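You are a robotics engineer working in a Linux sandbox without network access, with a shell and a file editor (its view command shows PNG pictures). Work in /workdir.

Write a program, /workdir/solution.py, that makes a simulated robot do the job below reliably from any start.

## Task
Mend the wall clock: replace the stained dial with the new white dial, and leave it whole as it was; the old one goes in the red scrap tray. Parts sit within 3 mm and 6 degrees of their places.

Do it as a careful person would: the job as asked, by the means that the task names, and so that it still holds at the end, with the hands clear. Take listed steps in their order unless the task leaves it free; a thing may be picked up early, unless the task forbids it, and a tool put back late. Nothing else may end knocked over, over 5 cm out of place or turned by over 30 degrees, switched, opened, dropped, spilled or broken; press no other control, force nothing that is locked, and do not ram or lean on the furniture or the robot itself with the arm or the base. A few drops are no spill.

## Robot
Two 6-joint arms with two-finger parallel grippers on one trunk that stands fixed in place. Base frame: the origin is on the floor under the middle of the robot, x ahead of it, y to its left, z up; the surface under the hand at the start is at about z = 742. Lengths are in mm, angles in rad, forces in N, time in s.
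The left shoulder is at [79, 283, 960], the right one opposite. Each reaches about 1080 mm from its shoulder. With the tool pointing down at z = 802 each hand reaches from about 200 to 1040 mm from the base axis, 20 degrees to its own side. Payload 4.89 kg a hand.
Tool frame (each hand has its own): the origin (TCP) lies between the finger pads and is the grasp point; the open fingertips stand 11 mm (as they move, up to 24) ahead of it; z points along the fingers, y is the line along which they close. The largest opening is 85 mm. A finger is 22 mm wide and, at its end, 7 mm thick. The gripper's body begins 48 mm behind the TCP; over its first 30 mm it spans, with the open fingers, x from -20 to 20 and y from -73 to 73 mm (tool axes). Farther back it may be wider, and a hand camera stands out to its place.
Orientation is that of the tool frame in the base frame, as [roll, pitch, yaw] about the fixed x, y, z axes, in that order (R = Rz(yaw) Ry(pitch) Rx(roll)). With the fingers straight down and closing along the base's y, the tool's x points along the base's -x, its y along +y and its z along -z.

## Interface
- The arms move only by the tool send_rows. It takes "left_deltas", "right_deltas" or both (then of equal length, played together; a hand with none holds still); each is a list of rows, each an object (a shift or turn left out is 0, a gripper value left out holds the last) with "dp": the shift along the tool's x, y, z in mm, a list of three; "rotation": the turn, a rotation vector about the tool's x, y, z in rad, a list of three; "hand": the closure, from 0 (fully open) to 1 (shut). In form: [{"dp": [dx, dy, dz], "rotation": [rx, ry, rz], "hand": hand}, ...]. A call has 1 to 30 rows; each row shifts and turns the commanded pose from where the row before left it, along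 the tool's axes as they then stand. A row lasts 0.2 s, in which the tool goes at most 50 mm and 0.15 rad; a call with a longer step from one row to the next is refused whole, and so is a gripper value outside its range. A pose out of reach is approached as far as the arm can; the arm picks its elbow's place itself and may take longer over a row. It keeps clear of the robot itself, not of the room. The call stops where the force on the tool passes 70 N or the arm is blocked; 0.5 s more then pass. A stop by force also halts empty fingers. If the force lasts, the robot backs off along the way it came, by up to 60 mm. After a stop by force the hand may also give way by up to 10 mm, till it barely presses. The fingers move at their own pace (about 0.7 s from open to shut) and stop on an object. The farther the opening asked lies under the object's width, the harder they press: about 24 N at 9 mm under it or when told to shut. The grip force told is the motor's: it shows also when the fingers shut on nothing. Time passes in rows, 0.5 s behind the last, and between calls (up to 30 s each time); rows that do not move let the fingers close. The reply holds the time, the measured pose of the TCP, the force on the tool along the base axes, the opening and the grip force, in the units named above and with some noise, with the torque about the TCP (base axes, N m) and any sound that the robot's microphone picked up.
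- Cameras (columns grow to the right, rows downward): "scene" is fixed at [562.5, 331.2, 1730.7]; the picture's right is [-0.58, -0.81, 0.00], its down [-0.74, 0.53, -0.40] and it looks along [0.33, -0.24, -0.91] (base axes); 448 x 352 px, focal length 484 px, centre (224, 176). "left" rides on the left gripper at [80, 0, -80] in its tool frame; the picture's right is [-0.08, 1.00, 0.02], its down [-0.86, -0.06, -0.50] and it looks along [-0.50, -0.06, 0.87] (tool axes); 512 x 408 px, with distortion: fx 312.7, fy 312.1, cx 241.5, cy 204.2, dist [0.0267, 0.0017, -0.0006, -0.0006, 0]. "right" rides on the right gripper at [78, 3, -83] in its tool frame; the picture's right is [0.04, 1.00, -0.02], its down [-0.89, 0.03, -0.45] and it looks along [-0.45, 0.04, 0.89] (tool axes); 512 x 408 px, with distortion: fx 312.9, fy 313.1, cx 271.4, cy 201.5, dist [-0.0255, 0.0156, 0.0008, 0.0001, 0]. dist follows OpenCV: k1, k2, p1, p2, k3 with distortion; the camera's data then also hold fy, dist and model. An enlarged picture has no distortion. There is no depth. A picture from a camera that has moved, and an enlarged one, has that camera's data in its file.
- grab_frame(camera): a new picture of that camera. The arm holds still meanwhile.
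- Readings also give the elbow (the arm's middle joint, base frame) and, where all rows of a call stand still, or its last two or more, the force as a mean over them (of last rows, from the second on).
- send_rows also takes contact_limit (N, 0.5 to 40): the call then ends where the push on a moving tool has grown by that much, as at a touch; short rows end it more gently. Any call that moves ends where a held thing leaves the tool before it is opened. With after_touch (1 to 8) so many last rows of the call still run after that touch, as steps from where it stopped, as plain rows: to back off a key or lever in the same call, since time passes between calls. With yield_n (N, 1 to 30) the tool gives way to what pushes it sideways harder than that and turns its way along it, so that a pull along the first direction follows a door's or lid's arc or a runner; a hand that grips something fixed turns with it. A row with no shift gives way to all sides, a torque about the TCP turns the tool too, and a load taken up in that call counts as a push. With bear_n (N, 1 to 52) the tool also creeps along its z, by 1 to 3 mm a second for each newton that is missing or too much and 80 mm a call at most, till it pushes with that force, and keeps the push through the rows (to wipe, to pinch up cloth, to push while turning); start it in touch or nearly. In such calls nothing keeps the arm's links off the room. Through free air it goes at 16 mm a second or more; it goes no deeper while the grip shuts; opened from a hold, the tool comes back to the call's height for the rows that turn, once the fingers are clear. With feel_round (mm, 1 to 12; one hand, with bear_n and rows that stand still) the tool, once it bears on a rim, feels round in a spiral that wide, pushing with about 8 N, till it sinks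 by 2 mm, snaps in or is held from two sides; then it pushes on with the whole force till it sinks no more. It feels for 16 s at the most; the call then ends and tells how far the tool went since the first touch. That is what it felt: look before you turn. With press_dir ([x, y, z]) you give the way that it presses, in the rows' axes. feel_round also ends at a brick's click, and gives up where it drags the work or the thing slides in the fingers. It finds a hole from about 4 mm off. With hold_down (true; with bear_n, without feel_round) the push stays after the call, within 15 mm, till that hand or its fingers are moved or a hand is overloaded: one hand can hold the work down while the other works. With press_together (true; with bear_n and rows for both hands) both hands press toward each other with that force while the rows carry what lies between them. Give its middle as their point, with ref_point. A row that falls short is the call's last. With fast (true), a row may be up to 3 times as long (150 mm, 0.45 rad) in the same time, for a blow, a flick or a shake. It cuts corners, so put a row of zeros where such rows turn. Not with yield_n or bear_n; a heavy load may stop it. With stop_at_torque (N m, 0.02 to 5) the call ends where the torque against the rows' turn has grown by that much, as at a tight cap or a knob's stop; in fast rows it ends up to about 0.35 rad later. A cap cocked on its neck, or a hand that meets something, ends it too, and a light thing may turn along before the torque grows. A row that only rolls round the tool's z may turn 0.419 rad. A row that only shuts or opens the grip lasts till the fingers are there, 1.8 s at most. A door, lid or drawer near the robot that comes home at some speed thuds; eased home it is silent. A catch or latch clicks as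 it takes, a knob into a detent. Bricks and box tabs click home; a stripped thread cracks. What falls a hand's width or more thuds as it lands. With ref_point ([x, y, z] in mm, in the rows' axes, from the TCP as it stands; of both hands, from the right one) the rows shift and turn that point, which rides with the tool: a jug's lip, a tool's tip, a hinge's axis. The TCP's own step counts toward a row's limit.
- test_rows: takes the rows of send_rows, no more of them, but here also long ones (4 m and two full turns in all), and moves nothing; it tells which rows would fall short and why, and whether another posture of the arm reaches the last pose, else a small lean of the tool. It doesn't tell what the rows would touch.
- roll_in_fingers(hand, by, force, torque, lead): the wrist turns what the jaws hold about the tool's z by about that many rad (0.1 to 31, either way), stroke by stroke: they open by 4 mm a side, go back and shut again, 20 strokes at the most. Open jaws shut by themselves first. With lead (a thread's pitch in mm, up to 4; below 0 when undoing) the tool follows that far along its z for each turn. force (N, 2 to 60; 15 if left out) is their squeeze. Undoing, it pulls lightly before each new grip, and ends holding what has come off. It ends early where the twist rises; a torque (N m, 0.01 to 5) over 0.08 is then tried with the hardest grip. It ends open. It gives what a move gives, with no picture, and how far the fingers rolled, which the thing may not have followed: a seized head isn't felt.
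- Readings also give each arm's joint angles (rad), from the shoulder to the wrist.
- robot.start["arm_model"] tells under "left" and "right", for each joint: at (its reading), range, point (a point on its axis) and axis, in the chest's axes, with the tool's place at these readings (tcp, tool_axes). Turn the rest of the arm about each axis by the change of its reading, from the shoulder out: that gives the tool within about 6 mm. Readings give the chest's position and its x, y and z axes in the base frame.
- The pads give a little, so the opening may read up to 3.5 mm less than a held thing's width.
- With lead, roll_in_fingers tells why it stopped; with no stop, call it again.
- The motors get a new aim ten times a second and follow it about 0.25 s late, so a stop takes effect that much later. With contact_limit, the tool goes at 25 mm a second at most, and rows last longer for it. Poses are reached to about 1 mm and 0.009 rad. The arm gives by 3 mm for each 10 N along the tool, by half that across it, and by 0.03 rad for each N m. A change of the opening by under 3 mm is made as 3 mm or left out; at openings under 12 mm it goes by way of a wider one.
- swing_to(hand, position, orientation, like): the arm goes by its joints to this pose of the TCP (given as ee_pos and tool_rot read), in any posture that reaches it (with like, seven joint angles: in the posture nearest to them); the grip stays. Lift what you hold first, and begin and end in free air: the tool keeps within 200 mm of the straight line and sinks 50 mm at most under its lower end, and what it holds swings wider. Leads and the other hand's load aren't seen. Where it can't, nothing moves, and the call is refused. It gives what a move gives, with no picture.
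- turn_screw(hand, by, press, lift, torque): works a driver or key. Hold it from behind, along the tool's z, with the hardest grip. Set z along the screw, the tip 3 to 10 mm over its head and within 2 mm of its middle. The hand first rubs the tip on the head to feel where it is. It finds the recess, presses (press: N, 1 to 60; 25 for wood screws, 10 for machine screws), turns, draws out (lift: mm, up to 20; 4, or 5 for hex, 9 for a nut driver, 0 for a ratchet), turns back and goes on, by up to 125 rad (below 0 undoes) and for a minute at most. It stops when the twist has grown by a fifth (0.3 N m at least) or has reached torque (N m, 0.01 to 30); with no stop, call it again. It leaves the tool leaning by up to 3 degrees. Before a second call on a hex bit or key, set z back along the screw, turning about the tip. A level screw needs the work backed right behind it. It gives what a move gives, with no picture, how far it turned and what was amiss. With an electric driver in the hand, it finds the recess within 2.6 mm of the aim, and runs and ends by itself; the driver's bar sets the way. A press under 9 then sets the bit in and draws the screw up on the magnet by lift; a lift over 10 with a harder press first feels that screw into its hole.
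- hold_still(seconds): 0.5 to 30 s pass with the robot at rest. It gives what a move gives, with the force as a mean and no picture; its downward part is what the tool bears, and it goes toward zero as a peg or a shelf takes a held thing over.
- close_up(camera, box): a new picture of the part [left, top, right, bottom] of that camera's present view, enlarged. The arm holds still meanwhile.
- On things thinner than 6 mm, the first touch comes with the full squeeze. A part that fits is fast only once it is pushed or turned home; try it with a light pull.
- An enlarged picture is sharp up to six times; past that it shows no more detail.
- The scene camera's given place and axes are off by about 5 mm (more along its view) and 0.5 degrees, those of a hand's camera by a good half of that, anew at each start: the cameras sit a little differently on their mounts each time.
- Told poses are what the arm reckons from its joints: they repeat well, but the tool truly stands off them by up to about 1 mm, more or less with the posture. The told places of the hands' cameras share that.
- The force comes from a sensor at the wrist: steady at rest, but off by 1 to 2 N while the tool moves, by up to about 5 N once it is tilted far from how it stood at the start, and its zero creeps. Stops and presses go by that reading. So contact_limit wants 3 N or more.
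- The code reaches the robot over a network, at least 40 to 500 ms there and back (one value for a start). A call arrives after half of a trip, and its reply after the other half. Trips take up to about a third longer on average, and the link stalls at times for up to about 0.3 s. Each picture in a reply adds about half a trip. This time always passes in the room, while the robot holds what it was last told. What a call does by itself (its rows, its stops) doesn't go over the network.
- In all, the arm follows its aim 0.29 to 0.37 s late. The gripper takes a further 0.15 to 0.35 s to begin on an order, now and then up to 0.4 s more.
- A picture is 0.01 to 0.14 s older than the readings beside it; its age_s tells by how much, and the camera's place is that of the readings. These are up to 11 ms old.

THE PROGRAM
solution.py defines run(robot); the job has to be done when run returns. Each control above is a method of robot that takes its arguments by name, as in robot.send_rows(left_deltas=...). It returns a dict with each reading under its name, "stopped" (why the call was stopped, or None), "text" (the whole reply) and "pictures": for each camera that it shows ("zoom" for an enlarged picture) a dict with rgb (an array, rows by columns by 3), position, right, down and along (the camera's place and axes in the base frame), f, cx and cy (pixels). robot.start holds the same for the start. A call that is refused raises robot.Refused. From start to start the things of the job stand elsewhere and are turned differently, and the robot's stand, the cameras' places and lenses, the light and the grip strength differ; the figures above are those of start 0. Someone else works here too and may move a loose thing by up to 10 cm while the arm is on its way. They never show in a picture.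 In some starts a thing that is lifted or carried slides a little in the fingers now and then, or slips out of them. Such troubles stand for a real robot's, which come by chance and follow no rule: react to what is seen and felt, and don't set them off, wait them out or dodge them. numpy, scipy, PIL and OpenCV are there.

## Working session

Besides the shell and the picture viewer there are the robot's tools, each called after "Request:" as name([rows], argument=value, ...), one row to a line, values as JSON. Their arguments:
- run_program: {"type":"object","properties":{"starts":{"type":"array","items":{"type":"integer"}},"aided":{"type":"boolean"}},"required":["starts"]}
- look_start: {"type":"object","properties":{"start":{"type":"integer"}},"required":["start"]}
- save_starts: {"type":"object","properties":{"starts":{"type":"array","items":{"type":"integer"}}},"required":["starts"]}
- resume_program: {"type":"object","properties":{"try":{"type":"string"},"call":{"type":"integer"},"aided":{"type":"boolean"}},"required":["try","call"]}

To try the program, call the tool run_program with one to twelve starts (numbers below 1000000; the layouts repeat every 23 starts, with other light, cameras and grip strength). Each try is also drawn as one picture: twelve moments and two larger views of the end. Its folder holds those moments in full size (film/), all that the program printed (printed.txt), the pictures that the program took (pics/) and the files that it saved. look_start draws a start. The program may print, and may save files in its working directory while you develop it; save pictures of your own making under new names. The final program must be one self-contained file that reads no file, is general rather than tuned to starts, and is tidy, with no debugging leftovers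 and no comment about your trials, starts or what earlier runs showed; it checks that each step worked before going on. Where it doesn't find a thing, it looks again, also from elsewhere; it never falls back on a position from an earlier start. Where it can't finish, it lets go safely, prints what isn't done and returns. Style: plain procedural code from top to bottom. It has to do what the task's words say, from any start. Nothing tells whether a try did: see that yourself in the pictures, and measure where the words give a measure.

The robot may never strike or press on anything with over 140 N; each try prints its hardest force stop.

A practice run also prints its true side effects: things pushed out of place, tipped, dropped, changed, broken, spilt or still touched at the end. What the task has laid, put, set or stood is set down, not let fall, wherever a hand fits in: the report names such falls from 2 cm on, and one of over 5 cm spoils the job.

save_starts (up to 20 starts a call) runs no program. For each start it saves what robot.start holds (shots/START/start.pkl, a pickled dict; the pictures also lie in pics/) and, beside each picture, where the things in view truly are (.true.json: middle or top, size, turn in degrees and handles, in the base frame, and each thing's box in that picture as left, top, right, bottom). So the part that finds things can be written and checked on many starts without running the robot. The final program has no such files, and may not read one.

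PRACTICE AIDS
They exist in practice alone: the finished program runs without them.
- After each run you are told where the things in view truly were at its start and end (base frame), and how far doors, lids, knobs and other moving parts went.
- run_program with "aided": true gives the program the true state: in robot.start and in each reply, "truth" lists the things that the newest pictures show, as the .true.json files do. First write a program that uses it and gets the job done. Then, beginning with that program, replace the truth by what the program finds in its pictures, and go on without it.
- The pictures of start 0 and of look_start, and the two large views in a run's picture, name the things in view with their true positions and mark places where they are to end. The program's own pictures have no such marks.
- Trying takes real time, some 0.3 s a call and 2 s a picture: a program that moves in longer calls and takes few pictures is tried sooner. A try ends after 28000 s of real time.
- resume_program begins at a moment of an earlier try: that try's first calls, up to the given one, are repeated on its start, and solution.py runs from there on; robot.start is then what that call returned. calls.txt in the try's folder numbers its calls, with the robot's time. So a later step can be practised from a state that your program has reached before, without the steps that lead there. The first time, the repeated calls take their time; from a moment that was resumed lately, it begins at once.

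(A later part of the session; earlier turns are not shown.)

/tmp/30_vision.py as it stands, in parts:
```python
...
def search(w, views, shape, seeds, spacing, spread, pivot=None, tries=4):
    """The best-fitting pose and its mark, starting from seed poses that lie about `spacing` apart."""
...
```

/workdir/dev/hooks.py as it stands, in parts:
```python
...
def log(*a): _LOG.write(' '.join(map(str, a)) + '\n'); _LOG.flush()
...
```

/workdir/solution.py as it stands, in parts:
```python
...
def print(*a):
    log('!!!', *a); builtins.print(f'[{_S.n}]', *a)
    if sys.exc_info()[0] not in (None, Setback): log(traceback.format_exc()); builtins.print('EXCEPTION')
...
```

```bash
cd /workdir; grep -n "map_bench" runs/033_start*/log.txt | cut -c1-200; awk '/pull_off/{c++} c>=2 && c<=4' runs/033_start38/log.txt | grep -v "search \[" | grep "otherF\|bear_n\|!!!\|gap=1[0-9]\|track_clock\|==" | cut -c1-230 | sed 's/, .hold_down.: True//' | head -70
```

```text
runs/033_start12/log.txt:5:  map_bench [1.9s] front (array([ 0.99, -0.16,  0.  ]), np.float64(612.4255329063817)) wall (array([-0.16, -0.99,  0.  ]), np.float64(-618.2298460879605))
runs/033_start12/log.txt:25:  map_bench [1.6s] front (array([ 0.99, -0.16,  0.  ]), np.float64(613.2458549230826)) wall (array([-0.16, -0.99,  0.  ]), np.float64(-615.2298460879604))
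runs/033_start15/log.txt:5:  map_bench [1.7s] front (array([0.85, 0.53, 0.  ]), np.float64(572.5623817181274)) wall (array([ 0.53, -0.85, -0.  ]), np.float64(-529.503400925036))
runs/033_start15/log.txt:25:  map_bench [1.7s] front (array([0.85, 0.53, 0.  ]), np.float64(575.2297569398384)) wall (array([ 0.53, -0.85, -0.  ]), np.float64(-532.503400925036))
runs/033_start19/log.txt:5:  map_bench [1.7s] front (array([ 0.85, -0.53,  0.  ]), np.float64(573.4157587309819)) wall (array([-0.53, -0.85,  0.  ]), np.float64(-528.0754006918431))
runs/033_start19/log.txt:42:  map_bench [1.7s] front (array([ 0.84, -0.54,  0.  ]), np.float64(575.3740105622076)) wall (array([-0.54, -0.84,  0.  ]), np.float64(-546.7969338267568))
runs/033_start21/log.txt:5:  map_bench [1.8s] front (array([0.99, 0.17, 0.  ]), np.float64(576.3249288127716)) wall (array([ 0.17, -0.99, -0.  ]), np.float64(-672.9070967445058))
runs/033_start21/log.txt:25:  map_bench [1.6s] front (array([0.99, 0.17, 0.  ]), np.float64(577.2193817944362)) wall (array([ 0.17, -0.99, -0.  ]), np.float64(-678.9070967445058))
runs/033_start38/log.txt:5:  map_bench [1.7s] front (array([0.85, 0.52, 0.  ]), np.float64(578.1480604767411)) wall (array([ 0.52, -0.85, -0.  ]), np.float64(-535.6695627960777))
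runs/033_start38/log.txt:29:  map_bench [1.7s] front (array([0.85, 0.52, 0.  ]), np.float64(576.0861124512732)) wall (array([ 0.52, -0.85, -0.  ]), np.float64(-538.6695627960777))
runs/033_start42/log.txt:5:  map_bench [1.6s] front (array([ 0.84, -0.54,  0.  ]), np.float64(575.5131263012679)) wall (array([-0.54, -0.84,  0.  ]), np.float64(-541.5993891042656))
runs/033_start42/log.txt:42:  map_bench [1.7s] front (array([ 0.84, -0.55,  0.  ]), np.float64(576.1765405616608)) wall (array([-0.55, -0.84,  0.  ]), np.float64(-551.2782861807115))
      #87 t=168 r 12r {'bear_n': 20} p=[638.3, 332.0, 795.0] F=[-0.7, -2.6, 20.2] gap=60.9/6  
      #88 t=170 l 6r  p=[632.2, 354.5, 822.0] F=[7.0, 0.7, -18.8] gap=15.6/46 otherF=[-2.4, -3.6, 20.8] [638.2, 332.0, 795.0]  
      #89 t=173 r 12r {'bear_n': 20} p=[638.6, 332.5, 795.1] F=[-1.4, -2.0, 20.0] gap=60.9/7 otherF=[6.6, 0.7, -18.2] [632.1, 354.5, 822.1]  
      #90 t=174 l 5r  p=[631.5, 354.4, 826.2] F=[5.3, 0.4, -23.7] gap=15.6/46 otherF=[-3.3, -3.1, 20.6] [638.3, 332.5, 795.4]  
      #91 t=178 r 12r {'bear_n': 28} p=[638.6, 332.6, 794.9] F=[-2.1, -3.0, 27.1] gap=60.9/6 otherF=[6.0, 1.4, -23.7] [631.8, 354.8, 826.6]  
      #92 t=179 l 4r  p=[631.1, 354.2, 840.3] F=[0.1, -0.4, 0.5] gap=0.0/36 otherF=[-1.0, -2.4, 27.2] [638.3, 332.5, 794.9] stopped in row 4 (left hand): the held thing left the tool 
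      #93 t=180 l 2r  p=[631.9, 354.0, 840.1] F=[0.1, 0.0, 0.2] gap=0.0/38 otherF=[-0.8, -1.7, 27.7] [638.3, 332.5, 794.9]  
      #94 t=182 l 2r  p=[631.1, 354.8, 840.6] F=[0.4, 0.0, -0.1] gap=29.9/0 otherF=[-1.0, -2.0, 28.1] [638.3, 332.5, 794.9]  
!!! Setback: the cap did not come off
===== cap -> bench   (call 99, t=194.3)
  track_clock [0.2s] True case at [632.47 354.58 739.95] yaw 43.9 tilt 0.0  ERR [ 0.9   0.65 -0.05] yaw -0.1 truetilt 0
      #108 t=209 l 2r  p=[631.7, 354.1, 820.9] F=[-2.5, -0.6, 0.7] gap=15.6/46  
      #114 t=227 r 12r {'bear_n': 20} p=[639.4, 332.2, 795.0] F=[-2.6, -5.9, 20.1] gap=60.9/7  
      #115 t=229 l 6r  p=[631.6, 354.1, 821.0] F=[7.7, 1.2, -18.3] gap=15.6/46 otherF=[-3.4, -7.0, 20.6] [639.5, 332.3, 795.0]  
      #116 t=232 r 12r {'bear_n': 20} p=[639.4, 332.4, 795.0] F=[-3.4, -4.4, 20.7] gap=60.9/6 otherF=[7.6, 1.0, -17.9] [631.6, 354.2, 821.1]  
      #117 t=234 l 5r  p=[631.2, 354.2, 825.3] F=[5.2, 0.8, -23.6] gap=15.6/46 otherF=[-3.5, -4.0, 20.9] [639.5, 332.6, 795.3]  
      #118 t=237 r 12r {'bear_n': 28} p=[639.6, 332.6, 794.9] F=[-1.3, -2.9, 27.4] gap=60.5/6 otherF=[5.7, 1.6, -23.2] [631.4, 354.4, 825.6]  
      #119 t=239 l 4r  p=[631.5, 353.6, 838.9] F=[0.3, -0.1, 0.1] gap=0.0/37 otherF=[-3.0, -3.3, 28.0] [639.3, 332.6, 794.9] stopped in row 4 (left hand): the held thing left the tool 
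      #120 t=241 l 2r  p=[632.0, 353.5, 838.6] F=[0.4, -0.3, 0.2] gap=0.0/38 otherF=[-2.9, -3.3, 28.8] [639.5, 332.7, 794.9]  
      #121 t=243 l 2r  p=[632.6, 353.6, 838.1] F=[0.3, -0.3, -0.1] gap=29.9/0 otherF=[-2.6, -3.1, 28.7] [639.5, 332.7, 794.9]  
!!! Setback: the cap did not come off
===== cap -> bench   (call 126, t=255.5)
  track_clock [0.2s] True case at [631.9  354.88 739.95] yaw 44.1 tilt 0.0  ERR [ 0.33  0.95 -0.05] yaw 0.1 truetilt 0
      #133 t=268 l 2r  p=[631.4, 354.4, 821.1] F=[-2.5, -0.7, 1.1] gap=15.6/46  
      #138 t=286 r 12r {'bear_n': 20} p=[638.3, 332.7, 795.0] F=[-2.5, -3.5, 19.7] gap=60.9/6  
      #139 t=288 l 6r  p=[631.4, 354.4, 821.2] F=[7.2, 1.0, -17.8] gap=15.6/46 otherF=[-4.0, -4.1, 20.7] [638.2, 332.8, 794.9]  
      #140 t=291 r 12r {'bear_n': 20} p=[638.3, 332.9, 794.9] F=[-3.5, -4.5, 20.9] gap=60.9/6 otherF=[7.3, 1.0, -17.9] [631.4, 354.5, 821.5]  
      #141 t=293 l 5r  p=[630.9, 354.5, 825.5] F=[6.0, 0.8, -23.3] gap=15.6/46 otherF=[-3.4, -4.1, 21.0] [638.4, 333.2, 795.2]  
      #142 t=296 r 12r {'bear_n': 28} p=[638.5, 333.3, 794.8] F=[-1.1, -2.6, 28.2] gap=60.9/6 otherF=[6.4, 1.6, -23.0] [631.1, 354.7, 825.8]  
      #143 t=298 l 4r  p=[631.3, 354.8, 839.7] F=[-0.2, 0.4, 0.8] gap=0.0/37 otherF=[-1.2, -2.0, 26.7] [638.2, 333.2, 794.8] stopped in row 4 (left hand): the held thing left the tool 
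      #144 t=299 l 2r  p=[631.2, 354.4, 839.6] F=[-0.3, 0.2, 0.9] gap=0.0/36 otherF=[-0.8, -1.7, 26.7] [638.2, 333.2, 794.8]  
      #145 t=300 l 2r  p=[631.7, 354.5, 840.1] F=[-0.3, 0.5, 0.8] gap=29.9/0 otherF=[-1.0, -1.9, 26.6] [638.2, 333.2, 794.8]  
!!! Setback: the cap did not come off
===== cap -> bench   (call 150, t=312.6)
  track_clock [0.2s] True case at [631.71 355.03 739.95] yaw 44.4 tilt 0.0  ERR [ 0.96  0.28 -0.05] yaw -0.6 truetilt 0
      #157 t=327 l 2r  p=[635.4, 358.8, 822.5] F=[-2.3, 1.4, 1.2] gap=16.0/46  
```

```bash
cd /workdir && sed -n '/===== cap -> bench/,/#87 /p' runs/033_start38/log.txt | grep -v "search \[" | head -24 | cut -c1-200; cat > dev/probe_head.py <<'E'
import numpy as np
from scipy.spatial.transform import Rotation as Ro
np.set_printoptions(precision=1,suppress=True)
def run(robot):
    S={'r':robot.start}
    def R(h): return Ro.from_euler('xyz',S['r'][h+'_tool_rot']).as_matrix()
    def tell(tag,h='left'):
        r=S['r']; print(tag,r[h+'_ee_pos'],r[h+'_force'],r[h+'_torque'],r[h+'_finger_gap'],r[h+'_grasp_force'],(r['stopped'] or '')[27:60],[l for l in r['text'].splitlines() if l.startswith('heard')]); return 'pop' in r['text'] or r[h+'_finger_gap']<5
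    def go(d=(0,0,0),rot=(0,0,0),n=1,h='left',still=3,**k):
        S['r']=robot.send_rows(**{h+'_deltas':[{'dp':(R(h).T@np.array(d)/n).tolist(),'rotation':(np.array(rot)/n).tolist()}]*n+[{}]*still},**k); return tell(f'{d} {rot}',h)
    def gap(g,h='left'): S['r']=robot.send_rows(**{h+'_deltas':[{'hand':1-g/85},{}]}); tell('gap')
    def bear(f,h='right'): S['r']=robot.send_rows(**{h+'_deltas':[{}]*12},bear_n=f,press_dir=(-R(h)[2]).tolist(),hold_down=True)
    def show():
        T={t['name']:t for t in robot.grab_frame(camera='left')['truth']}
        print({k[:7]:(T[k]['centre'],T[k]['tilt'],T[k]['yaw']) for k in('brass hand cap','minute hand','clock case') if k in T})
E
cat dev/probe_head.py - > solution.py <<'E'
    tell('start'); print(R('left').round(2).tolist()); bear(30); show()
    for a in (0.04,-0.08,0.12,-0.16,0.2,-0.24,0.12):
        if go(rot=(a,0,0),n=4,ref_point=[0,0,19]): break
    show()
E
```

```text
===== cap -> bench   (call 72, t=133.1)
  plan_move [0.6s] left -> bench [684.   512.   739.95] grip [ 0.   0.  25.5] lean 0.00
      #73 t=138 l 15r  p=[631.4, 353.9, 875.9] F=[0.8, -0.4, 0.3] gap=45.9/0  
  read_noon [0.0s]   v28 match 0.58
  read_clock_turn [0.0s] True case at [632.09 354.02 739.95] yaw 43.9 tilt 0.0  ERR [ 0.52  0.09 -0.05] yaw -0.1 truetilt 0
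  track_clock [0.1s] True case at [632.09 354.02 739.95] yaw 43.9 tilt 0.0  ERR [ 0.52  0.1  -0.05] yaw -0.1 truetilt 0
      #75 t=140 l 6r  p=[631.3, 353.7, 840.7] F=[0.4, -0.2, 0.4] gap=29.9/0  
      #76 t=141 l 2r  p=[631.3, 353.7, 840.8] F=[0.4, -0.3, 0.5] gap=29.9/0  
      #77 t=142 l 2r  p=[632.5, 354.2, 841.7] F=[0.0, -0.2, 0.5] gap=29.9/0  
      #78 t=145 l 7r {'contact_limit': 5} p=[632.3, 354.6, 821.8] F=[0.4, -0.2, 0.7] gap=29.9/0  
      #79 t=146 l 2r  p=[632.3, 354.6, 821.9] F=[0.2, 0.4, 0.9] gap=15.6/46  
 -- pull_off
      #80 t=151 r 18r  p=[666.0, 225.3, 847.8] F=[0.4, -1.1, -0.8] gap=62.6/0  
      #81 t=157 r 27r {'contact_limit': 8} p=[637.3, 332.2, 796.6] F=[1.4, -0.8, 0.1] gap=62.6/0  
      #82 t=158 r 2r {'contact_limit': 5} p=[637.3, 332.2, 796.7] F=[1.0, -1.0, -0.1] gap=62.6/0  
      #83 t=160 r 2r  p=[637.3, 332.2, 797.6] F=[0.2, -0.7, -1.5] gap=62.6/0  
      #84 t=161 r 2r  p=[638.2, 332.4, 797.7] F=[0.1, -1.0, -0.8] gap=62.6/0  
      #85 t=162 r 2r  p=[638.3, 332.5, 798.7] F=[0.5, -1.3, -0.7] gap=62.6/0  
      #86 t=164 r 13r {'contact_limit': 4} p=[638.2, 332.5, 795.2] F=[0.1, -0.6, 0.1] gap=62.6/0 stopped in row 9 (right hand): the force on the tool changed by as much as was asked 
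      #87 t=168 r 12r {'bear_n': 20, 'hold_down': True} p=[638.3, 332.0, 795.0] F=[-0.7, -2.6, 20.2] gap=60.9/6  
===== cap -> bench   (call 99, t=194.3)
  plan_move [0.6s] left -> bench [684.   512.   739.95] grip [ 0.   0.  25.5] lean 0.00
      #100 t=197 l 4r  p=[631.3, 354.9, 876.1] F=[0.3, -0.6, -0.5] gap=29.9/0  
      #101 t=199 l 6r  p=[632.0, 355.1, 875.9] F=[0.1, -0.3, -0.3] gap=45.9/0  
```

Request:
resume_program(try="033_start38", call=88, aided=true)

```text
start 38: the program ran to its end; ended at 188 s after 10 calls; force stops 0; side effects: ck old dial is still touched; ck cap is still touched; picture: runs/034_start38/film.png
truly, at the start (base frame, mm): clock case middle [642.0, 364.0, 772.0], turned -46.0 degrees; white dial middle [573.0, 659.0, 748.0], turned 99.0 degrees; hour hand middle [641.0, 344.0, 780.0], turned -136.0 degrees; minute hand middle [648.0, 369.0, 790.0], turned -46.0 degrees; brass hand cap middle [632.0, 354.0, 803.0], turned -46.0 degrees; cream bezel middle [632.0, 354.0, 782.0], turned -46.0 degrees; stained dial middle [635.0, 357.0, 780.0], turned -46.0 degrees; scrap top [789.0, 138.0, 744.0], turned -76.0 degrees
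truly, at the end (base frame, mm): clock case middle [642.0, 364.0, 772.0], turned -46.0 degrees; white dial middle [573.0, 659.0, 748.0], turned 99.0 degrees; hour hand middle [642.0, 344.0, 780.0], turned -136.0 degrees; minute hand middle [648.0, 370.0, 790.0], turned -46.0 degrees; brass hand cap middle [632.0, 354.0, 803.0], turned -51.0 degrees; cream bezel middle [853.0, 379.0, 756.0], turned -40.0 degrees; stained dial middle [636.0, 357.0, 780.0], turned -46.0 degrees; red scrap tray middle [789.0, 138.0, 753.0], turned -76.0 degrees; green paint sample middle [797.0, -15.0, 759.0], turned -3.0 degrees; leaflet middle [938.0, 650.0, 873.0], turned -60.0 degrees; fern stamp middle [889.0, 0.0, 753.0], turned 67.0 degrees
start [632.0, 354.4, 822.1] [7.0, 0.7, -18.8] [0.09, -0.13, 0.04] 15.6 46.3  []
[[-0.24, 0.97, -0.01], [0.97, 0.24, 0.0], [0.0, -0.01, -1.0]]
{'brass h': ([632.0, 354.0, 803.0], 0, -48.0), 'minute ': ([648.0, 370.0, 790.0], 0, -46.0), 'clock c': ([642.0, 364.0, 772.0], 0, -46.0)}
(0, 0, 0) (0.04, 0, 0) [632.4, 354.6, 822.6] [7.8, 1.2, -19.9] [0.1, -0.27, 0.03] 15.6 45.9  []
(0, 0, 0) (-0.08, 0, 0) [631.3, 354.4, 823.2] [6.7, 0.8, -16.5] [0.0, 0.02, 0.01] 15.6 45.8  []
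(0, 0, 0) (0.12, 0, 0) [633.3, 354.8, 823.9] [5.9, 1.0, -15.6] [0.17, -0.26, 0.02] 15.6 45.0  []
(0, 0, 0) (-0.16, 0, 0) [630.5, 354.2, 825.1] [5.3, 0.5, -13.4] [-0.04, 0.08, -0.02] 16.0 45.7  []
(0, 0, 0) (0.2, 0, 0) [634.4, 355.3, 826.2] [4.4, 0.7, -14.1] [0.12, -0.26, 0.03] 16.0 45.8  []
(0, 0, 0) (-0.24, 0, 0) [629.1, 353.9, 828.0] [-1.4, -0.3, -6.4] [0.05, 0.19, 0.0] 15.6 45.4  []
(0, 0, 0) (0.12, 0, 0) [631.8, 354.6, 829.0] [1.8, 1.2, -4.6] [0.04, -0.07, 0.0] 15.6 45.9  []
{'brass h': ([632.0, 354.0, 803.0], 0, -51.0), 'minute ': ([648.0, 370.0, 790.0], 0, -46.0), 'clock c': ([642.0, 364.0, 772.0], 0, -46.0)}
```

```bash
cd /workdir && cat dev/probe_head.py - > solution.py <<'E'
    def to(z,**k): return go((632.0-S['r']['left_ee_pos'][0],354.3-S['r']['left_ee_pos'][1],round(z-S['r']['left_ee_pos'][2],1)),n=6,**k)
    bear(35); go((0,0,-8),n=3); gap(30); to(821); gap(0)
    print('slow steps')
    for k in range(12):
        if go((0,0,2),still=1): break
    gap(30); to(821); gap(0)
    print('one go'); go((0,0,22),n=4); show()
    gap(30); to(821); gap(0)
    print('jerk'); go((0,0,22),n=1); show()
E
```

```text
(no output)
```

Request:
resume_program(try="033_start38", call=88, aided=true)

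```text
start 38: the program ran to its end; ended at 207 s after 23 calls; force stops 0; side effects: ck old dial is still touched; ck cap is still touched; picture: runs/035_start38/film.png
truly, at the start (base frame, mm): clock case middle [642.0, 364.0, 772.0], turned -46.0 degrees; white dial middle [573.0, 659.0, 748.0], turned 99.0 degrees; hour hand middle [641.0, 344.0, 780.0], turned -136.0 degrees; minute hand middle [648.0, 369.0, 790.0], turned -46.0 degrees; brass hand cap middle [632.0, 354.0, 803.0], turned -46.0 degrees; cream bezel middle [632.0, 354.0, 782.0], turned -46.0 degrees; stained dial middle [635.0, 357.0, 780.0], turned -46.0 degrees; scrap top [789.0, 138.0, 744.0], turned -76.0 degrees
truly, at the end (base frame, mm): clock case middle [642.0, 364.0, 772.0], turned -46.0 degrees; white dial middle [573.0, 659.0, 748.0], turned 99.0 degrees; hour hand middle [642.0, 344.0, 780.0], turned -136.0 degrees; minute hand middle [649.0, 370.0, 790.0], turned -46.0 degrees; brass hand cap middle [631.0, 354.0, 826.0], turned -49.0 degrees; cream bezel middle [853.0, 379.0, 756.0], turned -40.0 degrees; stained dial middle [636.0, 357.0, 780.0], turned -46.0 degrees; red scrap tray middle [789.0, 138.0, 753.0], turned -76.0 degrees; green paint sample middle [797.0, -15.0, 759.0], turned -3.0 degrees; leaflet middle [938.0, 650.0, 873.0], turned -60.0 degrees; fern stamp middle [889.0, 0.0, 753.0], turned 67.0 degrees
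(0, 0, -8) (0, 0, 0) [632.0, 354.5, 822.1] [3.0, 1.1, 0.5] [0.05, 0.08, 0.03] 15.6 45.3  []
gap [632.1, 354.1, 822.3] [0.6, 0.1, 0.5] [0.0, 0.09, 0.01] 30.3 0.0  []
(-0.10000000000002274, 0.19999999999998863, -1.3) (0, 0, 0) [631.9, 354.4, 820.6] [0.5, -0.4, 0.5] [0.06, 0.07, 0.01] 30.3 0.1  []
gap [631.9, 354.3, 820.3] [-1.5, -0.6, 0.8] [0.04, 0.09, 0.0] 15.6 45.9  []
slow steps
(0, 0, 2) (0, 0, 0) [631.9, 354.3, 820.3] [-1.2, -0.3, -4.8] [0.08, 0.09, 0.01] 15.6 45.8  []
(0, 0, 2) (0, 0, 0) [631.9, 354.3, 820.3] [-1.3, -0.3, -10.6] [0.06, 0.1, -0.01] 15.6 45.8  []
(0, 0, 2) (0, 0, 0) [631.9, 354.3, 820.3] [-1.2, -0.6, -17.1] [0.07, 0.11, 0.01] 15.6 46.3  []
(0, 0, 2) (0, 0, 0) [631.9, 354.4, 820.8] [-1.6, -1.0, -22.2] [0.08, 0.1, 0.04] 15.6 46.1  []
(0, 0, 2) (0, 0, 0) [632.1, 354.5, 823.0] [-2.3, -1.1, -23.8] [0.09, 0.08, 0.02] 15.6 46.1  []
(0, 0, 2) (0, 0, 0) [632.1, 354.7, 824.9] [-2.6, -0.8, -23.7] [0.06, 0.07, 0.0] 15.6 45.6  []
(0, 0, 2) (0, 0, 0) [632.0, 354.7, 826.7] [-2.4, -1.1, -23.7] [0.1, 0.09, -0.02] 16.0 45.7  []
(0, 0, 2) (0, 0, 0) [632.8, 354.6, 836.5] [0.5, -0.3, 0.1] [0.04, 0.08, 0.01] 16.0 45.9  ['heard: pop']
gap [632.1, 354.4, 836.4] [0.4, -0.2, 0.7] [0.03, 0.06, 0.01] 30.3 0.1  []
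(-0.10000000000002274, -0.0999999999999659, -15.4) (0, 0, 0) [632.3, 354.4, 821.1] [-0.2, -0.1, 0.6] [0.02, -0.02, 0.02] 30.3 0.2  []
gap [631.7, 354.4, 820.8] [0.2, 0.0, 0.8] [0.03, 0.03, 0.01] 15.6 45.9  []
one go
(0, 0, 22) (0, 0, 0) [632.3, 354.7, 842.8] [0.0, -0.3, 0.1] [0.04, 0.01, -0.01] 15.6 45.9  []
{'brass h': ([632.0, 354.0, 826.0], 0, -49.0), 'minute ': ([649.0, 370.0, 790.0], 0, -46.0), 'clock c': ([642.0, 364.0, 772.0], 0, -46.0)}
gap [632.4, 354.5, 843.1] [0.0, -0.1, 0.0] [0.02, 0.01, -0.01] 30.3 0.0  []
(-0.39999999999997726, -0.19999999999998863, -22.1) (0, 0, 0) [631.6, 354.4, 821.0] [0.1, -0.3, 0.8] [0.04, 0.03, 0.02] 30.3 0.0  []
gap [631.7, 354.2, 820.8] [0.4, -0.1, 1.4] [0.05, 0.03, 0.01] 15.6 45.8  []
jerk
(0, 0, 22) (0, 0, 0) [631.5, 354.8, 843.0] [0.0, -0.6, -0.1] [0.08, 0.0, -0.01] 15.6 46.0  []
{'brass h': ([631.0, 354.0, 826.0], 1, -49.0), 'minute ': ([649.0, 370.0, 790.0], 0, -46.0), 'clock c': ([642.0, 364.0, 772.0], 0, -46.0)}
```

```bash
cd /workdir && sed -i "s/tell(f'{d} {rot}',h)/tell(f'{np.round(d,1)} {rot if any(rot) else \"\"}',h)/; s/,r\[h+'_torque'\]//" dev/probe_head.py && cat >> dev/probe_head.py <<'E'
    def to(z,**k): return go((632.0-S['r']['left_ee_pos'][0],354.3-S['r']['left_ee_pos'][1],round(z-S['r']['left_ee_pos'][2],1)),n=6,**k)
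E
cat dev/probe_head.py - > solution.py <<'E'
    bear(35); go((0,0,-8),n=3); gap(32); to(825)
    go(rot=(0,0,0.5),n=5); print(R('left').round(2).tolist())
    to(812.4,contact_limit=5); gap(0)
    for k in range(14):
        if go((0,0,1),still=3): break
    show()
E
```

```text
(no output)
```

Request:
resume_program(try="033_start38", call=88, aided=true)

```text
start 38: the program ran to its end; ended at 209 s after 22 calls; force stops 0; side effects: ck old dial is still touched; ck cap is still touched; picture: runs/036_start38/film.png
truly, at the start (base frame, mm): clock case middle [642.0, 364.0, 772.0], turned -46.0 degrees; white dial middle [573.0, 659.0, 748.0], turned 99.0 degrees; hour hand middle [641.0, 344.0, 780.0], turned -136.0 degrees; minute hand middle [648.0, 369.0, 790.0], turned -46.0 degrees; brass hand cap middle [632.0, 354.0, 803.0], turned -46.0 degrees; cream bezel middle [632.0, 354.0, 782.0], turned -46.0 degrees; stained dial middle [635.0, 357.0, 780.0], turned -46.0 degrees; scrap top [789.0, 138.0, 744.0], turned -76.0 degrees
truly, at the end (base frame, mm): clock case middle [642.0, 364.0, 772.0], turned -46.0 degrees; white dial middle [573.0, 659.0, 748.0], turned 99.0 degrees; hour hand middle [641.0, 345.0, 780.0], turned -134.0 degrees; minute hand middle [647.0, 371.0, 790.0], turned -40.0 degrees; brass hand cap middle [632.0, 354.0, 803.0], turned -44.0 degrees; cream bezel middle [853.0, 379.0, 756.0], turned -40.0 degrees; stained dial middle [636.0, 357.0, 780.0], turned -46.0 degrees; scrap top [789.0, 138.0, 744.0], turned -76.0 degrees; red scrap tray middle [789.0, 138.0, 753.0], turned -76.0 degrees; green paint sample middle [797.0, -15.0, 759.0], turned -3.0 degrees; leaflet middle [938.0, 650.0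, 873.0], turned -60.0 degrees; fern stamp middle [889.0, 0.0, 753.0], turned 67.0 degrees
[ 0  0 -8]  [632.0, 354.5, 822.1] [3.0, 1.1, 0.5] 15.6 45.3  []
gap [632.1, 354.1, 822.3] [0.6, 0.1, 0.5] 32.3 0.0  []
[-0.1  0.2  2.7]  [632.2, 354.4, 824.2] [0.4, -0.2, 0.2] 32.3 0.1  []
[0 0 0] (0, 0, 0.5) [631.7, 355.0, 823.9] [0.2, -0.3, 0.0] 32.3 0.1  []
[[0.26, 0.97, -0.0], [0.97, -0.26, 0.01], [0.01, -0.01, -1.0]]
[  0.3  -0.7 -11.5]  [632.7, 353.8, 813.3] [0.1, -0.1, 0.7] 32.3 0.0  []
gap [632.5, 353.9, 812.9] [-2.1, 0.5, 0.9] 16.3 45.3  []
[0 0 1]  [632.5, 354.0, 813.4] [-1.7, 0.2, 0.8] 16.3 45.7  []
[0 0 1]  [632.5, 354.0, 813.4] [-1.9, -0.2, -3.0] 16.3 46.3  []
[0 0 1]  [632.5, 354.0, 813.4] [-1.9, -0.6, -6.5] 16.3 46.3  []
[0 0 1]  [632.6, 354.0, 813.4] [-1.6, -0.5, -10.1] 16.3 46.1  []
[0 0 1]  [632.6, 354.0, 813.4] [-2.1, -0.8, -12.9] 16.3 45.8  []
[0 0 1]  [632.6, 354.1, 813.4] [-2.1, -0.7, -16.1] 16.3 45.7  []
[0 0 1]  [632.6, 354.1, 813.5] [-2.1, -0.8, -19.0] 16.3 46.1  []
[0 0 1]  [632.6, 354.1, 813.5] [-1.8, -1.1, -22.1] 16.3 46.2  []
[0 0 1]  [632.5, 354.1, 814.3] [-2.1, -0.8, -23.0] 16.3 45.0  []
[0 0 1]  [632.7, 354.2, 815.3] [-2.3, -0.6, -23.1] 16.3 45.7  []
[0 0 1]  [632.6, 354.3, 816.6] [1.9, 0.5, -22.9] 16.3 45.9  []
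[0 0 1]  [632.7, 354.3, 816.6] [-1.9, -0.6, -23.3] 16.3 45.7  []
[0 0 1]  [632.4, 354.4, 819.0] [1.6, 0.7, -19.3] 15.6 45.9  []
[0 0 1]  [632.6, 354.4, 819.6] [-2.1, -0.7, -21.5] 15.6 45.7  []
{'brass h': ([632.0, 354.0, 803.0], 0, -44.0), 'minute ': ([647.0, 371.0, 790.0], 0, -40.0), 'clock c': ([642.0, 364.0, 772.0], 0, -46.0)}
```

```bash
cd /workdir; python3 - <<'E'
import glob,re
D={}
for f in sorted(glob.glob('runs/0[1-3]*/log.txt')):
    s=int(re.search(r'start(\d+)',f)[1]); t=open(f).read()
    m=re.search(r'===== cap -> bench.*?(?======|\Z)',t,re.S)
    if not m or 'pull_off' not in m[0]: continue
    p=m[0].split('pull_off')[1].split('set_down')[0]
    L=re.findall(r'F=\[[-\d.]+, [-\d.]+, ([-\d.]+)\] gap=([\d.]+)/(\d+) otherF(.*)',p)
    L=[(float(a),float(g),int(c),'pop' in r) for a,g,c,r in L if float(g)<20 and int(c)>15 and float(a)<8]
    if not L: continue
    m2=re.search(r'===== cap -> clock.*?heard: snap',t,re.S); snap=''
    if m2 and 'bezel' not in m2[0].split('cap -> clock')[-1]: 
        b=re.findall(r"bear_n': (\d+)",m2[0].split('\n')[-1]); snap=b[0] if b else '<'
    D[s]=f"{s}: g{L[0][2]} {[round(-a) for a,g,c,p in L if a<-3]} {'pop' if any(p for *_,p in L) else 'NO'} s{snap}"
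print(' | '.join(D[s] for s in sorted(D)))
E
```

```text
0: g24 [4] pop s12 | 1: g54 [14, 29] pop s | 2: g42 [] pop s< | 3: g42 [] pop s20 | 4: g42 [14, 31] pop s | 5: g78 [4, 7] pop s12 | 6: g22 [] pop s | 7: g75 [4, 8] pop s12 | 8: g60 [] pop s20 | 9: g93 [4, 8, 10, 14, 20, 24, 27, 29] pop s52 | 10: g22 [17] pop s | 11: g47 [4, 8, 11, 14] pop s20 | 12: g24 [] pop s20 | 14: g31 [15] pop s40 | 15: g23 [] pop s12 | 18: g69 [] pop s20 | 19: g54 [] pop s< | 21: g31 [] pop s20 | 23: g95 [] pop s< | 24: g36 [13] pop s | 25: g61 [14, 30] pop s40 | 28: g26 [11] pop s30 | 30: g44 [] pop s12 | 32: g35 [] pop s30 | 33: g21 [] pop s< | 34: g71 [16] NO s20 | 38: g46 [19, 24] NO s | 42: g98 [] pop s< | 46: g74 [13, 30] pop s30 | 47: g48 [13] pop s52 | 48: g44 [] pop s< | 49: g36 [16] pop s< | 50: g74 [14] pop s20 | 51: g25 [13] pop s40 | 52: g93 [15] pop s30 | 53: g91 [14] pop s30 | 54: g57 [15, 29] pop s40 | 55: g45 [16, 33] pop s52 | 56: g85 [17, 36] pop s52 | 57: g24 [] pop s12 | 69: g75 [14] pop s | 70: g72 [] pop s52 | 71: g75 [] pop s< | 74: g75 [16] pop s
```

```bash
cd /workdir && cat dev/probe_head.py - > solution.py <<'E'
    bear(35); go((0,0,-8),n=3)
    for d,n in ((22,8),(22,4),(22,2),(22,1),(40,1)):
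        gap(30); to(821); gap(0); print('pull',d,n); go((0,0,d),n=n)
        if 'pop' in S['r']['text']: break
    show()
E
sed -i "s/; tell('gap')//" solution.py dev/probe_head.py
```

```text
(no output)
```

Request:
resume_program(try="033_start38", call=88, aided=true)

```text
start 38: the program ran to its end; ended at 185 s after 7 calls; force stops 0; side effects: ck old dial is still touched; ck cap is still touched; picture: runs/037_start38/film.png
truly, at the start (base frame, mm): clock case middle [642.0, 364.0, 772.0], turned -46.0 degrees; white dial middle [573.0, 659.0, 748.0], turned 99.0 degrees; hour hand middle [641.0, 344.0, 780.0], turned -136.0 degrees; minute hand middle [648.0, 369.0, 790.0], turned -46.0 degrees; brass hand cap middle [632.0, 354.0, 803.0], turned -46.0 degrees; cream bezel middle [632.0, 354.0, 782.0], turned -46.0 degrees; stained dial middle [635.0, 357.0, 780.0], turned -46.0 degrees; scrap top [789.0, 138.0, 744.0], turned -76.0 degrees
truly, at the end (base frame, mm): clock case middle [642.0, 364.0, 772.0], turned -46.0 degrees; white dial middle [573.0, 659.0, 748.0], turned 99.0 degrees; hour hand middle [642.0, 344.0, 780.0], turned -136.0 degrees; minute hand middle [648.0, 370.0, 790.0], turned -46.0 degrees; brass hand cap middle [632.0, 353.0, 822.0], turned -52.0 degrees; cream bezel middle [853.0, 379.0, 756.0], turned -40.0 degrees; stained dial middle [636.0, 357.0, 780.0], turned -46.0 degrees; red scrap tray middle [789.0, 138.0, 753.0], turned -76.0 degrees; green paint sample middle [797.0, -15.0, 759.0], turned -3.0 degrees; leaflet middle [938.0, 650.0, 873.0], turned -60.0 degrees; fern stamp middle [889.0, 0.0, 753.0], turned 67.0 degrees
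[ 0  0 -8]  [632.0, 354.5, 822.1] [3.0, 1.1, 0.5] 15.6 45.3  []
[-0.1  0.2 -1.3]  [631.9, 354.4, 820.6] [0.5, -0.4, 0.5] 30.3 0.1  []
pull 22 8
[ 0  0 22]  [632.2, 354.2, 842.1] [0.3, 0.0, -0.4] 15.6 45.8  ['heard: pop']
{'brass h': ([632.0, 353.0, 822.0], 0, -52.0), 'minute ': ([648.0, 370.0, 790.0], 0, -46.0), 'clock c': ([642.0, 364.0, 772.0], 0, -46.0)}
```

```bash
cd /workdir && cat dev/probe_head.py - > solution.py <<'E'
    bear(45); go((0,0,-8),n=3)
    # a deliberately weaker grip shows which kind of pull gives the most
    def weak(g): gap(30); to(821); gap(g); tell('weak')
    for d,n,k in ((22,8,{}),(22,2,{}),(30,1,{}),(45,1,{}),(80,1,{'fast':True})):
        weak(11); print('pull',d,n); go((0,0,d),n=n,**k)
        if 'pop' in S['r']['text']: break
    show()
E
```

```text
(no output)
```

Request:
resume_program(try="033_start38", call=88, aided=true)

```text
start 38: the program ran to its end; ended at 215 s after 23 calls; force stops 0; side effects: ck old dial is still touched; picture: runs/038_start38/film.png
truly, at the start (base frame, mm): clock case middle [642.0, 364.0, 772.0], turned -46.0 degrees; white dial middle [573.0, 659.0, 748.0], turned 99.0 degrees; hour hand middle [641.0, 344.0, 780.0], turned -136.0 degrees; minute hand middle [648.0, 369.0, 790.0], turned -46.0 degrees; brass hand cap middle [632.0, 354.0, 803.0], turned -46.0 degrees; cream bezel middle [632.0, 354.0, 782.0], turned -46.0 degrees; stained dial middle [635.0, 357.0, 780.0], turned -46.0 degrees; scrap top [789.0, 138.0, 744.0], turned -76.0 degrees
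truly, at the end (base frame, mm): clock case middle [642.0, 364.0, 772.0], turned -46.0 degrees; white dial middle [573.0, 659.0, 748.0], turned 99.0 degrees; hour hand middle [641.0, 344.0, 780.0], turned -135.0 degrees; minute hand middle [648.0, 370.0, 790.0], turned -46.0 degrees; brass hand cap middle [632.0, 354.0, 803.0], turned -50.0 degrees; cream bezel middle [853.0, 379.0, 756.0], turned -40.0 degrees; stained dial middle [636.0, 357.0, 780.0], turned -46.0 degrees; red scrap tray middle [789.0, 138.0, 753.0], turned -76.0 degrees; green paint sample middle [797.0, -15.0, 759.0], turned -3.0 degrees; fern stamp middle [889.0, 0.0, 753.0], turned 67.0 degrees; leaflet middle [938.0, 650.0, 873.0], turned -60.0 degrees
[ 0  0 -8]  [632.0, 354.5, 822.2] [3.6, 1.3, 0.5] 15.6 45.3  []
[-0.5  0.1 -0.9]  [632.0, 354.5, 820.5] [0.2, -0.4, 0.5] 30.3 0.0  []
weak [632.1, 354.3, 820.6] [2.6, 0.8, 0.4] 15.6 21.8  []
pull 22 8
[ 0  0 22]  [631.7, 354.1, 841.9] [0.6, -0.1, -0.5] 9.5 0.0 ): the held thing left the tool;  []
[  0.1  -0.1 -20.6]  [631.7, 354.8, 821.6] [0.1, -0.3, 0.8] 29.9 0.0  []
weak [631.9, 354.7, 821.4] [2.4, 1.1, 0.6] 15.6 22.6  []
pull 22 2
[ 0  0 22]  [631.8, 354.1, 843.5] [0.0, -0.5, -0.2] 9.5 0.1 ): the held thing left the tool;  []
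[  0.    0.4 -22.4]  [631.7, 354.1, 821.2] [0.1, 0.0, 0.7] 29.9 0.1  []
weak [632.2, 354.1, 821.2] [3.4, -1.6, 0.5] 15.6 22.4  []
pull 30 1
[ 0  0 30]  [631.2, 353.9, 851.5] [0.5, -0.2, 0.2] 9.5 0.1 ): the held thing left the tool;  []
[  0.6   0.6 -30.2]  [632.0, 354.2, 821.7] [0.1, -0.5, 0.8] 30.3 0.1  []
weak [631.9, 354.9, 821.6] [-1.1, 0.0, 1.2] 15.6 22.4  []
pull 45 1
[ 0  0 45]  [631.8, 354.4, 866.8] [0.1, -0.2, -0.2] 9.9 0.0 ): the held thing left the tool;  []
[  0.1   0.1 -45.6]  [632.4, 354.3, 821.6] [-0.1, -0.2, 1.1] 29.9 0.1  []
weak [632.2, 354.1, 821.5] [-0.5, 0.7, 1.4] 15.6 22.2  []
pull 80 1
[ 0  0 80]  [632.2, 354.1, 901.7] [0.1, -0.6, -0.2] 11.2 0.0 ): the held thing left the tool;  []
{'brass h': ([632.0, 354.0, 803.0], 0, -50.0), 'minute ': ([648.0, 370.0, 790.0], 0, -46.0), 'clock c': ([642.0, 364.0, 772.0], 0, -46.0)}
```

```bash
cd /workdir && sed -i 's/weak(11)/weak(8.3)/' solution.py
```

```text
(no output)
```

Request:
resume_program(try="033_start38", call=88, aided=true)

```text
start 38: the program ran to its end; ended at 213 s after 23 calls; force stops 0; side effects: ck old dial is still touched; picture: runs/039_start38/film.png
truly, at the start (base frame, mm): clock case middle [642.0, 364.0, 772.0], turned -46.0 degrees; white dial middle [573.0, 659.0, 748.0], turned 99.0 degrees; hour hand middle [641.0, 344.0, 780.0], turned -136.0 degrees; minute hand middle [648.0, 369.0, 790.0], turned -46.0 degrees; brass hand cap middle [632.0, 354.0, 803.0], turned -46.0 degrees; cream bezel middle [632.0, 354.0, 782.0], turned -46.0 degrees; stained dial middle [635.0, 357.0, 780.0], turned -46.0 degrees; scrap top [789.0, 138.0, 744.0], turned -76.0 degrees
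truly, at the end (base frame, mm): clock case middle [642.0, 364.0, 772.0], turned -46.0 degrees; white dial middle [573.0, 659.0, 748.0], turned 99.0 degrees; hour hand middle [641.0, 344.0, 780.0], turned -135.0 degrees; minute hand middle [648.0, 370.0, 790.0], turned -46.0 degrees; brass hand cap middle [632.0, 354.0, 803.0], turned -52.0 degrees; cream bezel middle [853.0, 379.0, 756.0], turned -40.0 degrees; stained dial middle [636.0, 357.0, 780.0], turned -46.0 degrees; red scrap tray middle [789.0, 138.0, 753.0], turned -76.0 degrees; green paint sample middle [797.0, -15.0, 759.0], turned -3.0 degrees; fern stamp middle [889.0, 0.0, 753.0], turned 67.0 degrees; leaflet middle [938.0, 650.0, 873.0], turned -60.0 degrees
[ 0  0 -8]  [632.0, 354.5, 822.2] [3.6, 1.3, 0.5] 15.6 45.3  []
[-0.5  0.1 -0.9]  [632.0, 354.5, 820.5] [0.2, -0.4, 0.5] 30.3 0.0  []
weak [632.1, 354.3, 820.6] [2.6, 0.8, 0.4] 15.6 31.3  []
pull 22 8
[ 0  0 22]  [631.2, 354.1, 842.2] [0.5, -0.2, 0.0] 7.5 0.0 ): the held thing left the tool;  []
[  0.5   0.  -21. ]  [631.3, 354.6, 820.9] [0.0, -0.2, 0.8] 30.3 0.1  []
weak [632.0, 354.4, 821.0] [2.3, 0.9, 0.9] 15.6 32.3  []
pull 22 2
[ 0  0 22]  [631.2, 353.9, 843.1] [0.2, -0.2, 0.2] 7.5 0.0 ): the held thing left the tool;  []
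[  0.4   0.5 -22. ]  [631.3, 353.9, 820.9] [0.1, -0.4, 1.0] 30.3 0.1  []
weak [632.2, 354.1, 820.7] [3.6, -1.6, 1.0] 15.6 32.4  []
pull 30 1
[ 0  0 30]  [631.3, 354.5, 850.6] [0.1, -0.5, -0.2] 7.1 0.2 ): the held thing left the tool;  []
[  0.4   0.2 -29.7]  [631.5, 354.4, 821.9] [0.1, -0.6, 0.8] 30.3 0.0  []
weak [632.0, 355.3, 821.9] [2.6, 0.6, 0.7] 15.6 32.7  []
pull 45 1
[ 0  0 45]  [631.0, 354.1, 866.1] [0.4, -0.3, -0.3] 7.1 0.1 ): the held thing left the tool;  []
[  0.7   0.3 -44.9]  [631.5, 355.2, 821.0] [0.3, -0.4, 1.1] 30.3 0.1  []
weak [632.0, 355.2, 821.0] [2.9, 0.9, 1.1] 15.6 32.2  []
pull 80 1
[ 0  0 80]  [632.0, 355.4, 901.2] [0.1, -0.1, -0.3] 7.1 0.2 ): the held thing left the tool;  []
{'brass h': ([632.0, 354.0, 803.0], 0, -52.0), 'minute ': ([648.0, 370.0, 790.0], 0, -46.0), 'clock c': ([642.0, 364.0, 772.0], 0, -46.0)}
```

```bash
cd /workdir && sed -i 's/weak(8.3)/weak(6.2)/' solution.py
```

```text
(no output)
```

Request:
resume_program(try="033_start38", call=88, aided=true)

```text
start 38: the program ran to its end; ended at 213 s after 23 calls; force stops 0; side effects: ck old dial is still touched; ck cap is still touched; picture: runs/040_start38/film.png
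truly, at the start (base frame, mm): clock case middle [642.0, 364.0, 772.0], turned -46.0 degrees; white dial middle [573.0, 659.0, 748.0], turned 99.0 degrees; hour hand middle [641.0, 344.0, 780.0], turned -136.0 degrees; minute hand middle [648.0, 369.0, 790.0], turned -46.0 degrees; brass hand cap middle [632.0, 354.0, 803.0], turned -46.0 degrees; cream bezel middle [632.0, 354.0, 782.0], turned -46.0 degrees; stained dial middle [635.0, 357.0, 780.0], turned -46.0 degrees; scrap top [789.0, 138.0, 744.0], turned -76.0 degrees
truly, at the end (base frame, mm): clock case middle [642.0, 364.0, 772.0], turned -46.0 degrees; white dial middle [573.0, 659.0, 748.0], turned 99.0 degrees; hour hand middle [641.0, 344.0, 780.0], turned -135.0 degrees; minute hand middle [648.0, 370.0, 790.0], turned -45.0 degrees; brass hand cap middle [632.0, 353.0, 876.0], turned -52.0 degrees; cream bezel middle [853.0, 379.0, 756.0], turned -40.0 degrees; stained dial middle [636.0, 357.0, 780.0], turned -46.0 degrees; red scrap tray middle [789.0, 138.0, 753.0], turned -76.0 degrees; green paint sample middle [797.0, -15.0, 759.0], turned -3.0 degrees; fern stamp middle [889.0, 0.0, 753.0], turned 67.0 degrees; leaflet middle [938.0, 650.0, 873.0], turned -60.0 degrees
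[ 0  0 -8]  [632.0, 354.5, 822.2] [3.6, 1.3, 0.5] 15.6 45.3  []
[-0.5  0.1 -0.9]  [632.0, 354.5, 820.5] [0.2, -0.4, 0.5] 30.3 0.0  []
weak [632.0, 354.3, 820.6] [2.7, 0.2, 0.6] 15.6 35.1  []
pull 22 8
[ 0  0 22]  [631.1, 354.1, 841.6] [0.4, -0.2, -0.2] 6.8 0.0 ): the held thing left the tool;  []
[  0.5   0.2 -20.7]  [631.7, 354.1, 821.4] [0.2, -0.1, 0.7] 29.9 0.0  []
weak [632.0, 354.0, 821.3] [0.8, 0.5, 1.1] 15.6 38.4  []
pull 22 2
[ 0  0 22]  [632.0, 354.5, 843.3] [-0.1, -0.4, -0.3] 6.1 0.0 ): the held thing left the tool;  []
[ -0.2   0.  -22.2]  [631.8, 354.3, 821.5] [-0.1, -0.1, 0.7] 29.9 0.1  []
weak [631.9, 354.1, 821.5] [-0.4, -0.3, 0.6] 15.6 38.1  []
pull 30 1
[ 0  0 30]  [632.3, 354.6, 851.6] [0.0, -0.1, -0.2] 6.1 0.1 ): the held thing left the tool;  []
[ -0.5  -0.1 -30.5]  [631.7, 354.5, 821.1] [0.1, -0.1, 1.0] 29.9 0.1  []
weak [631.7, 355.3, 821.0] [0.6, -0.2, 0.7] 15.6 38.3  []
pull 45 1
[ 0  0 45]  [631.3, 354.6, 866.4] [0.5, -0.7, -0.4] 6.1 0.1 ): the held thing left the tool;  []
[  0.5  -0.2 -45.1]  [631.7, 354.3, 821.2] [0.0, -0.7, 0.8] 29.9 0.0  []
weak [631.8, 354.2, 821.1] [-0.1, -0.4, 0.9] 15.6 38.1  []
pull 80 1
[ 0  0 80]  [631.4, 354.0, 901.5] [0.3, 0.1, -0.5] 16.0 38.6  ['heard: pop']
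{'brass h': ([632.0, 353.0, 876.0], 0, -52.0), 'minute ': ([648.0, 370.0, 790.0], 0, -45.0), 'clock c': ([642.0, 364.0, 772.0], 0, -46.0)}
```

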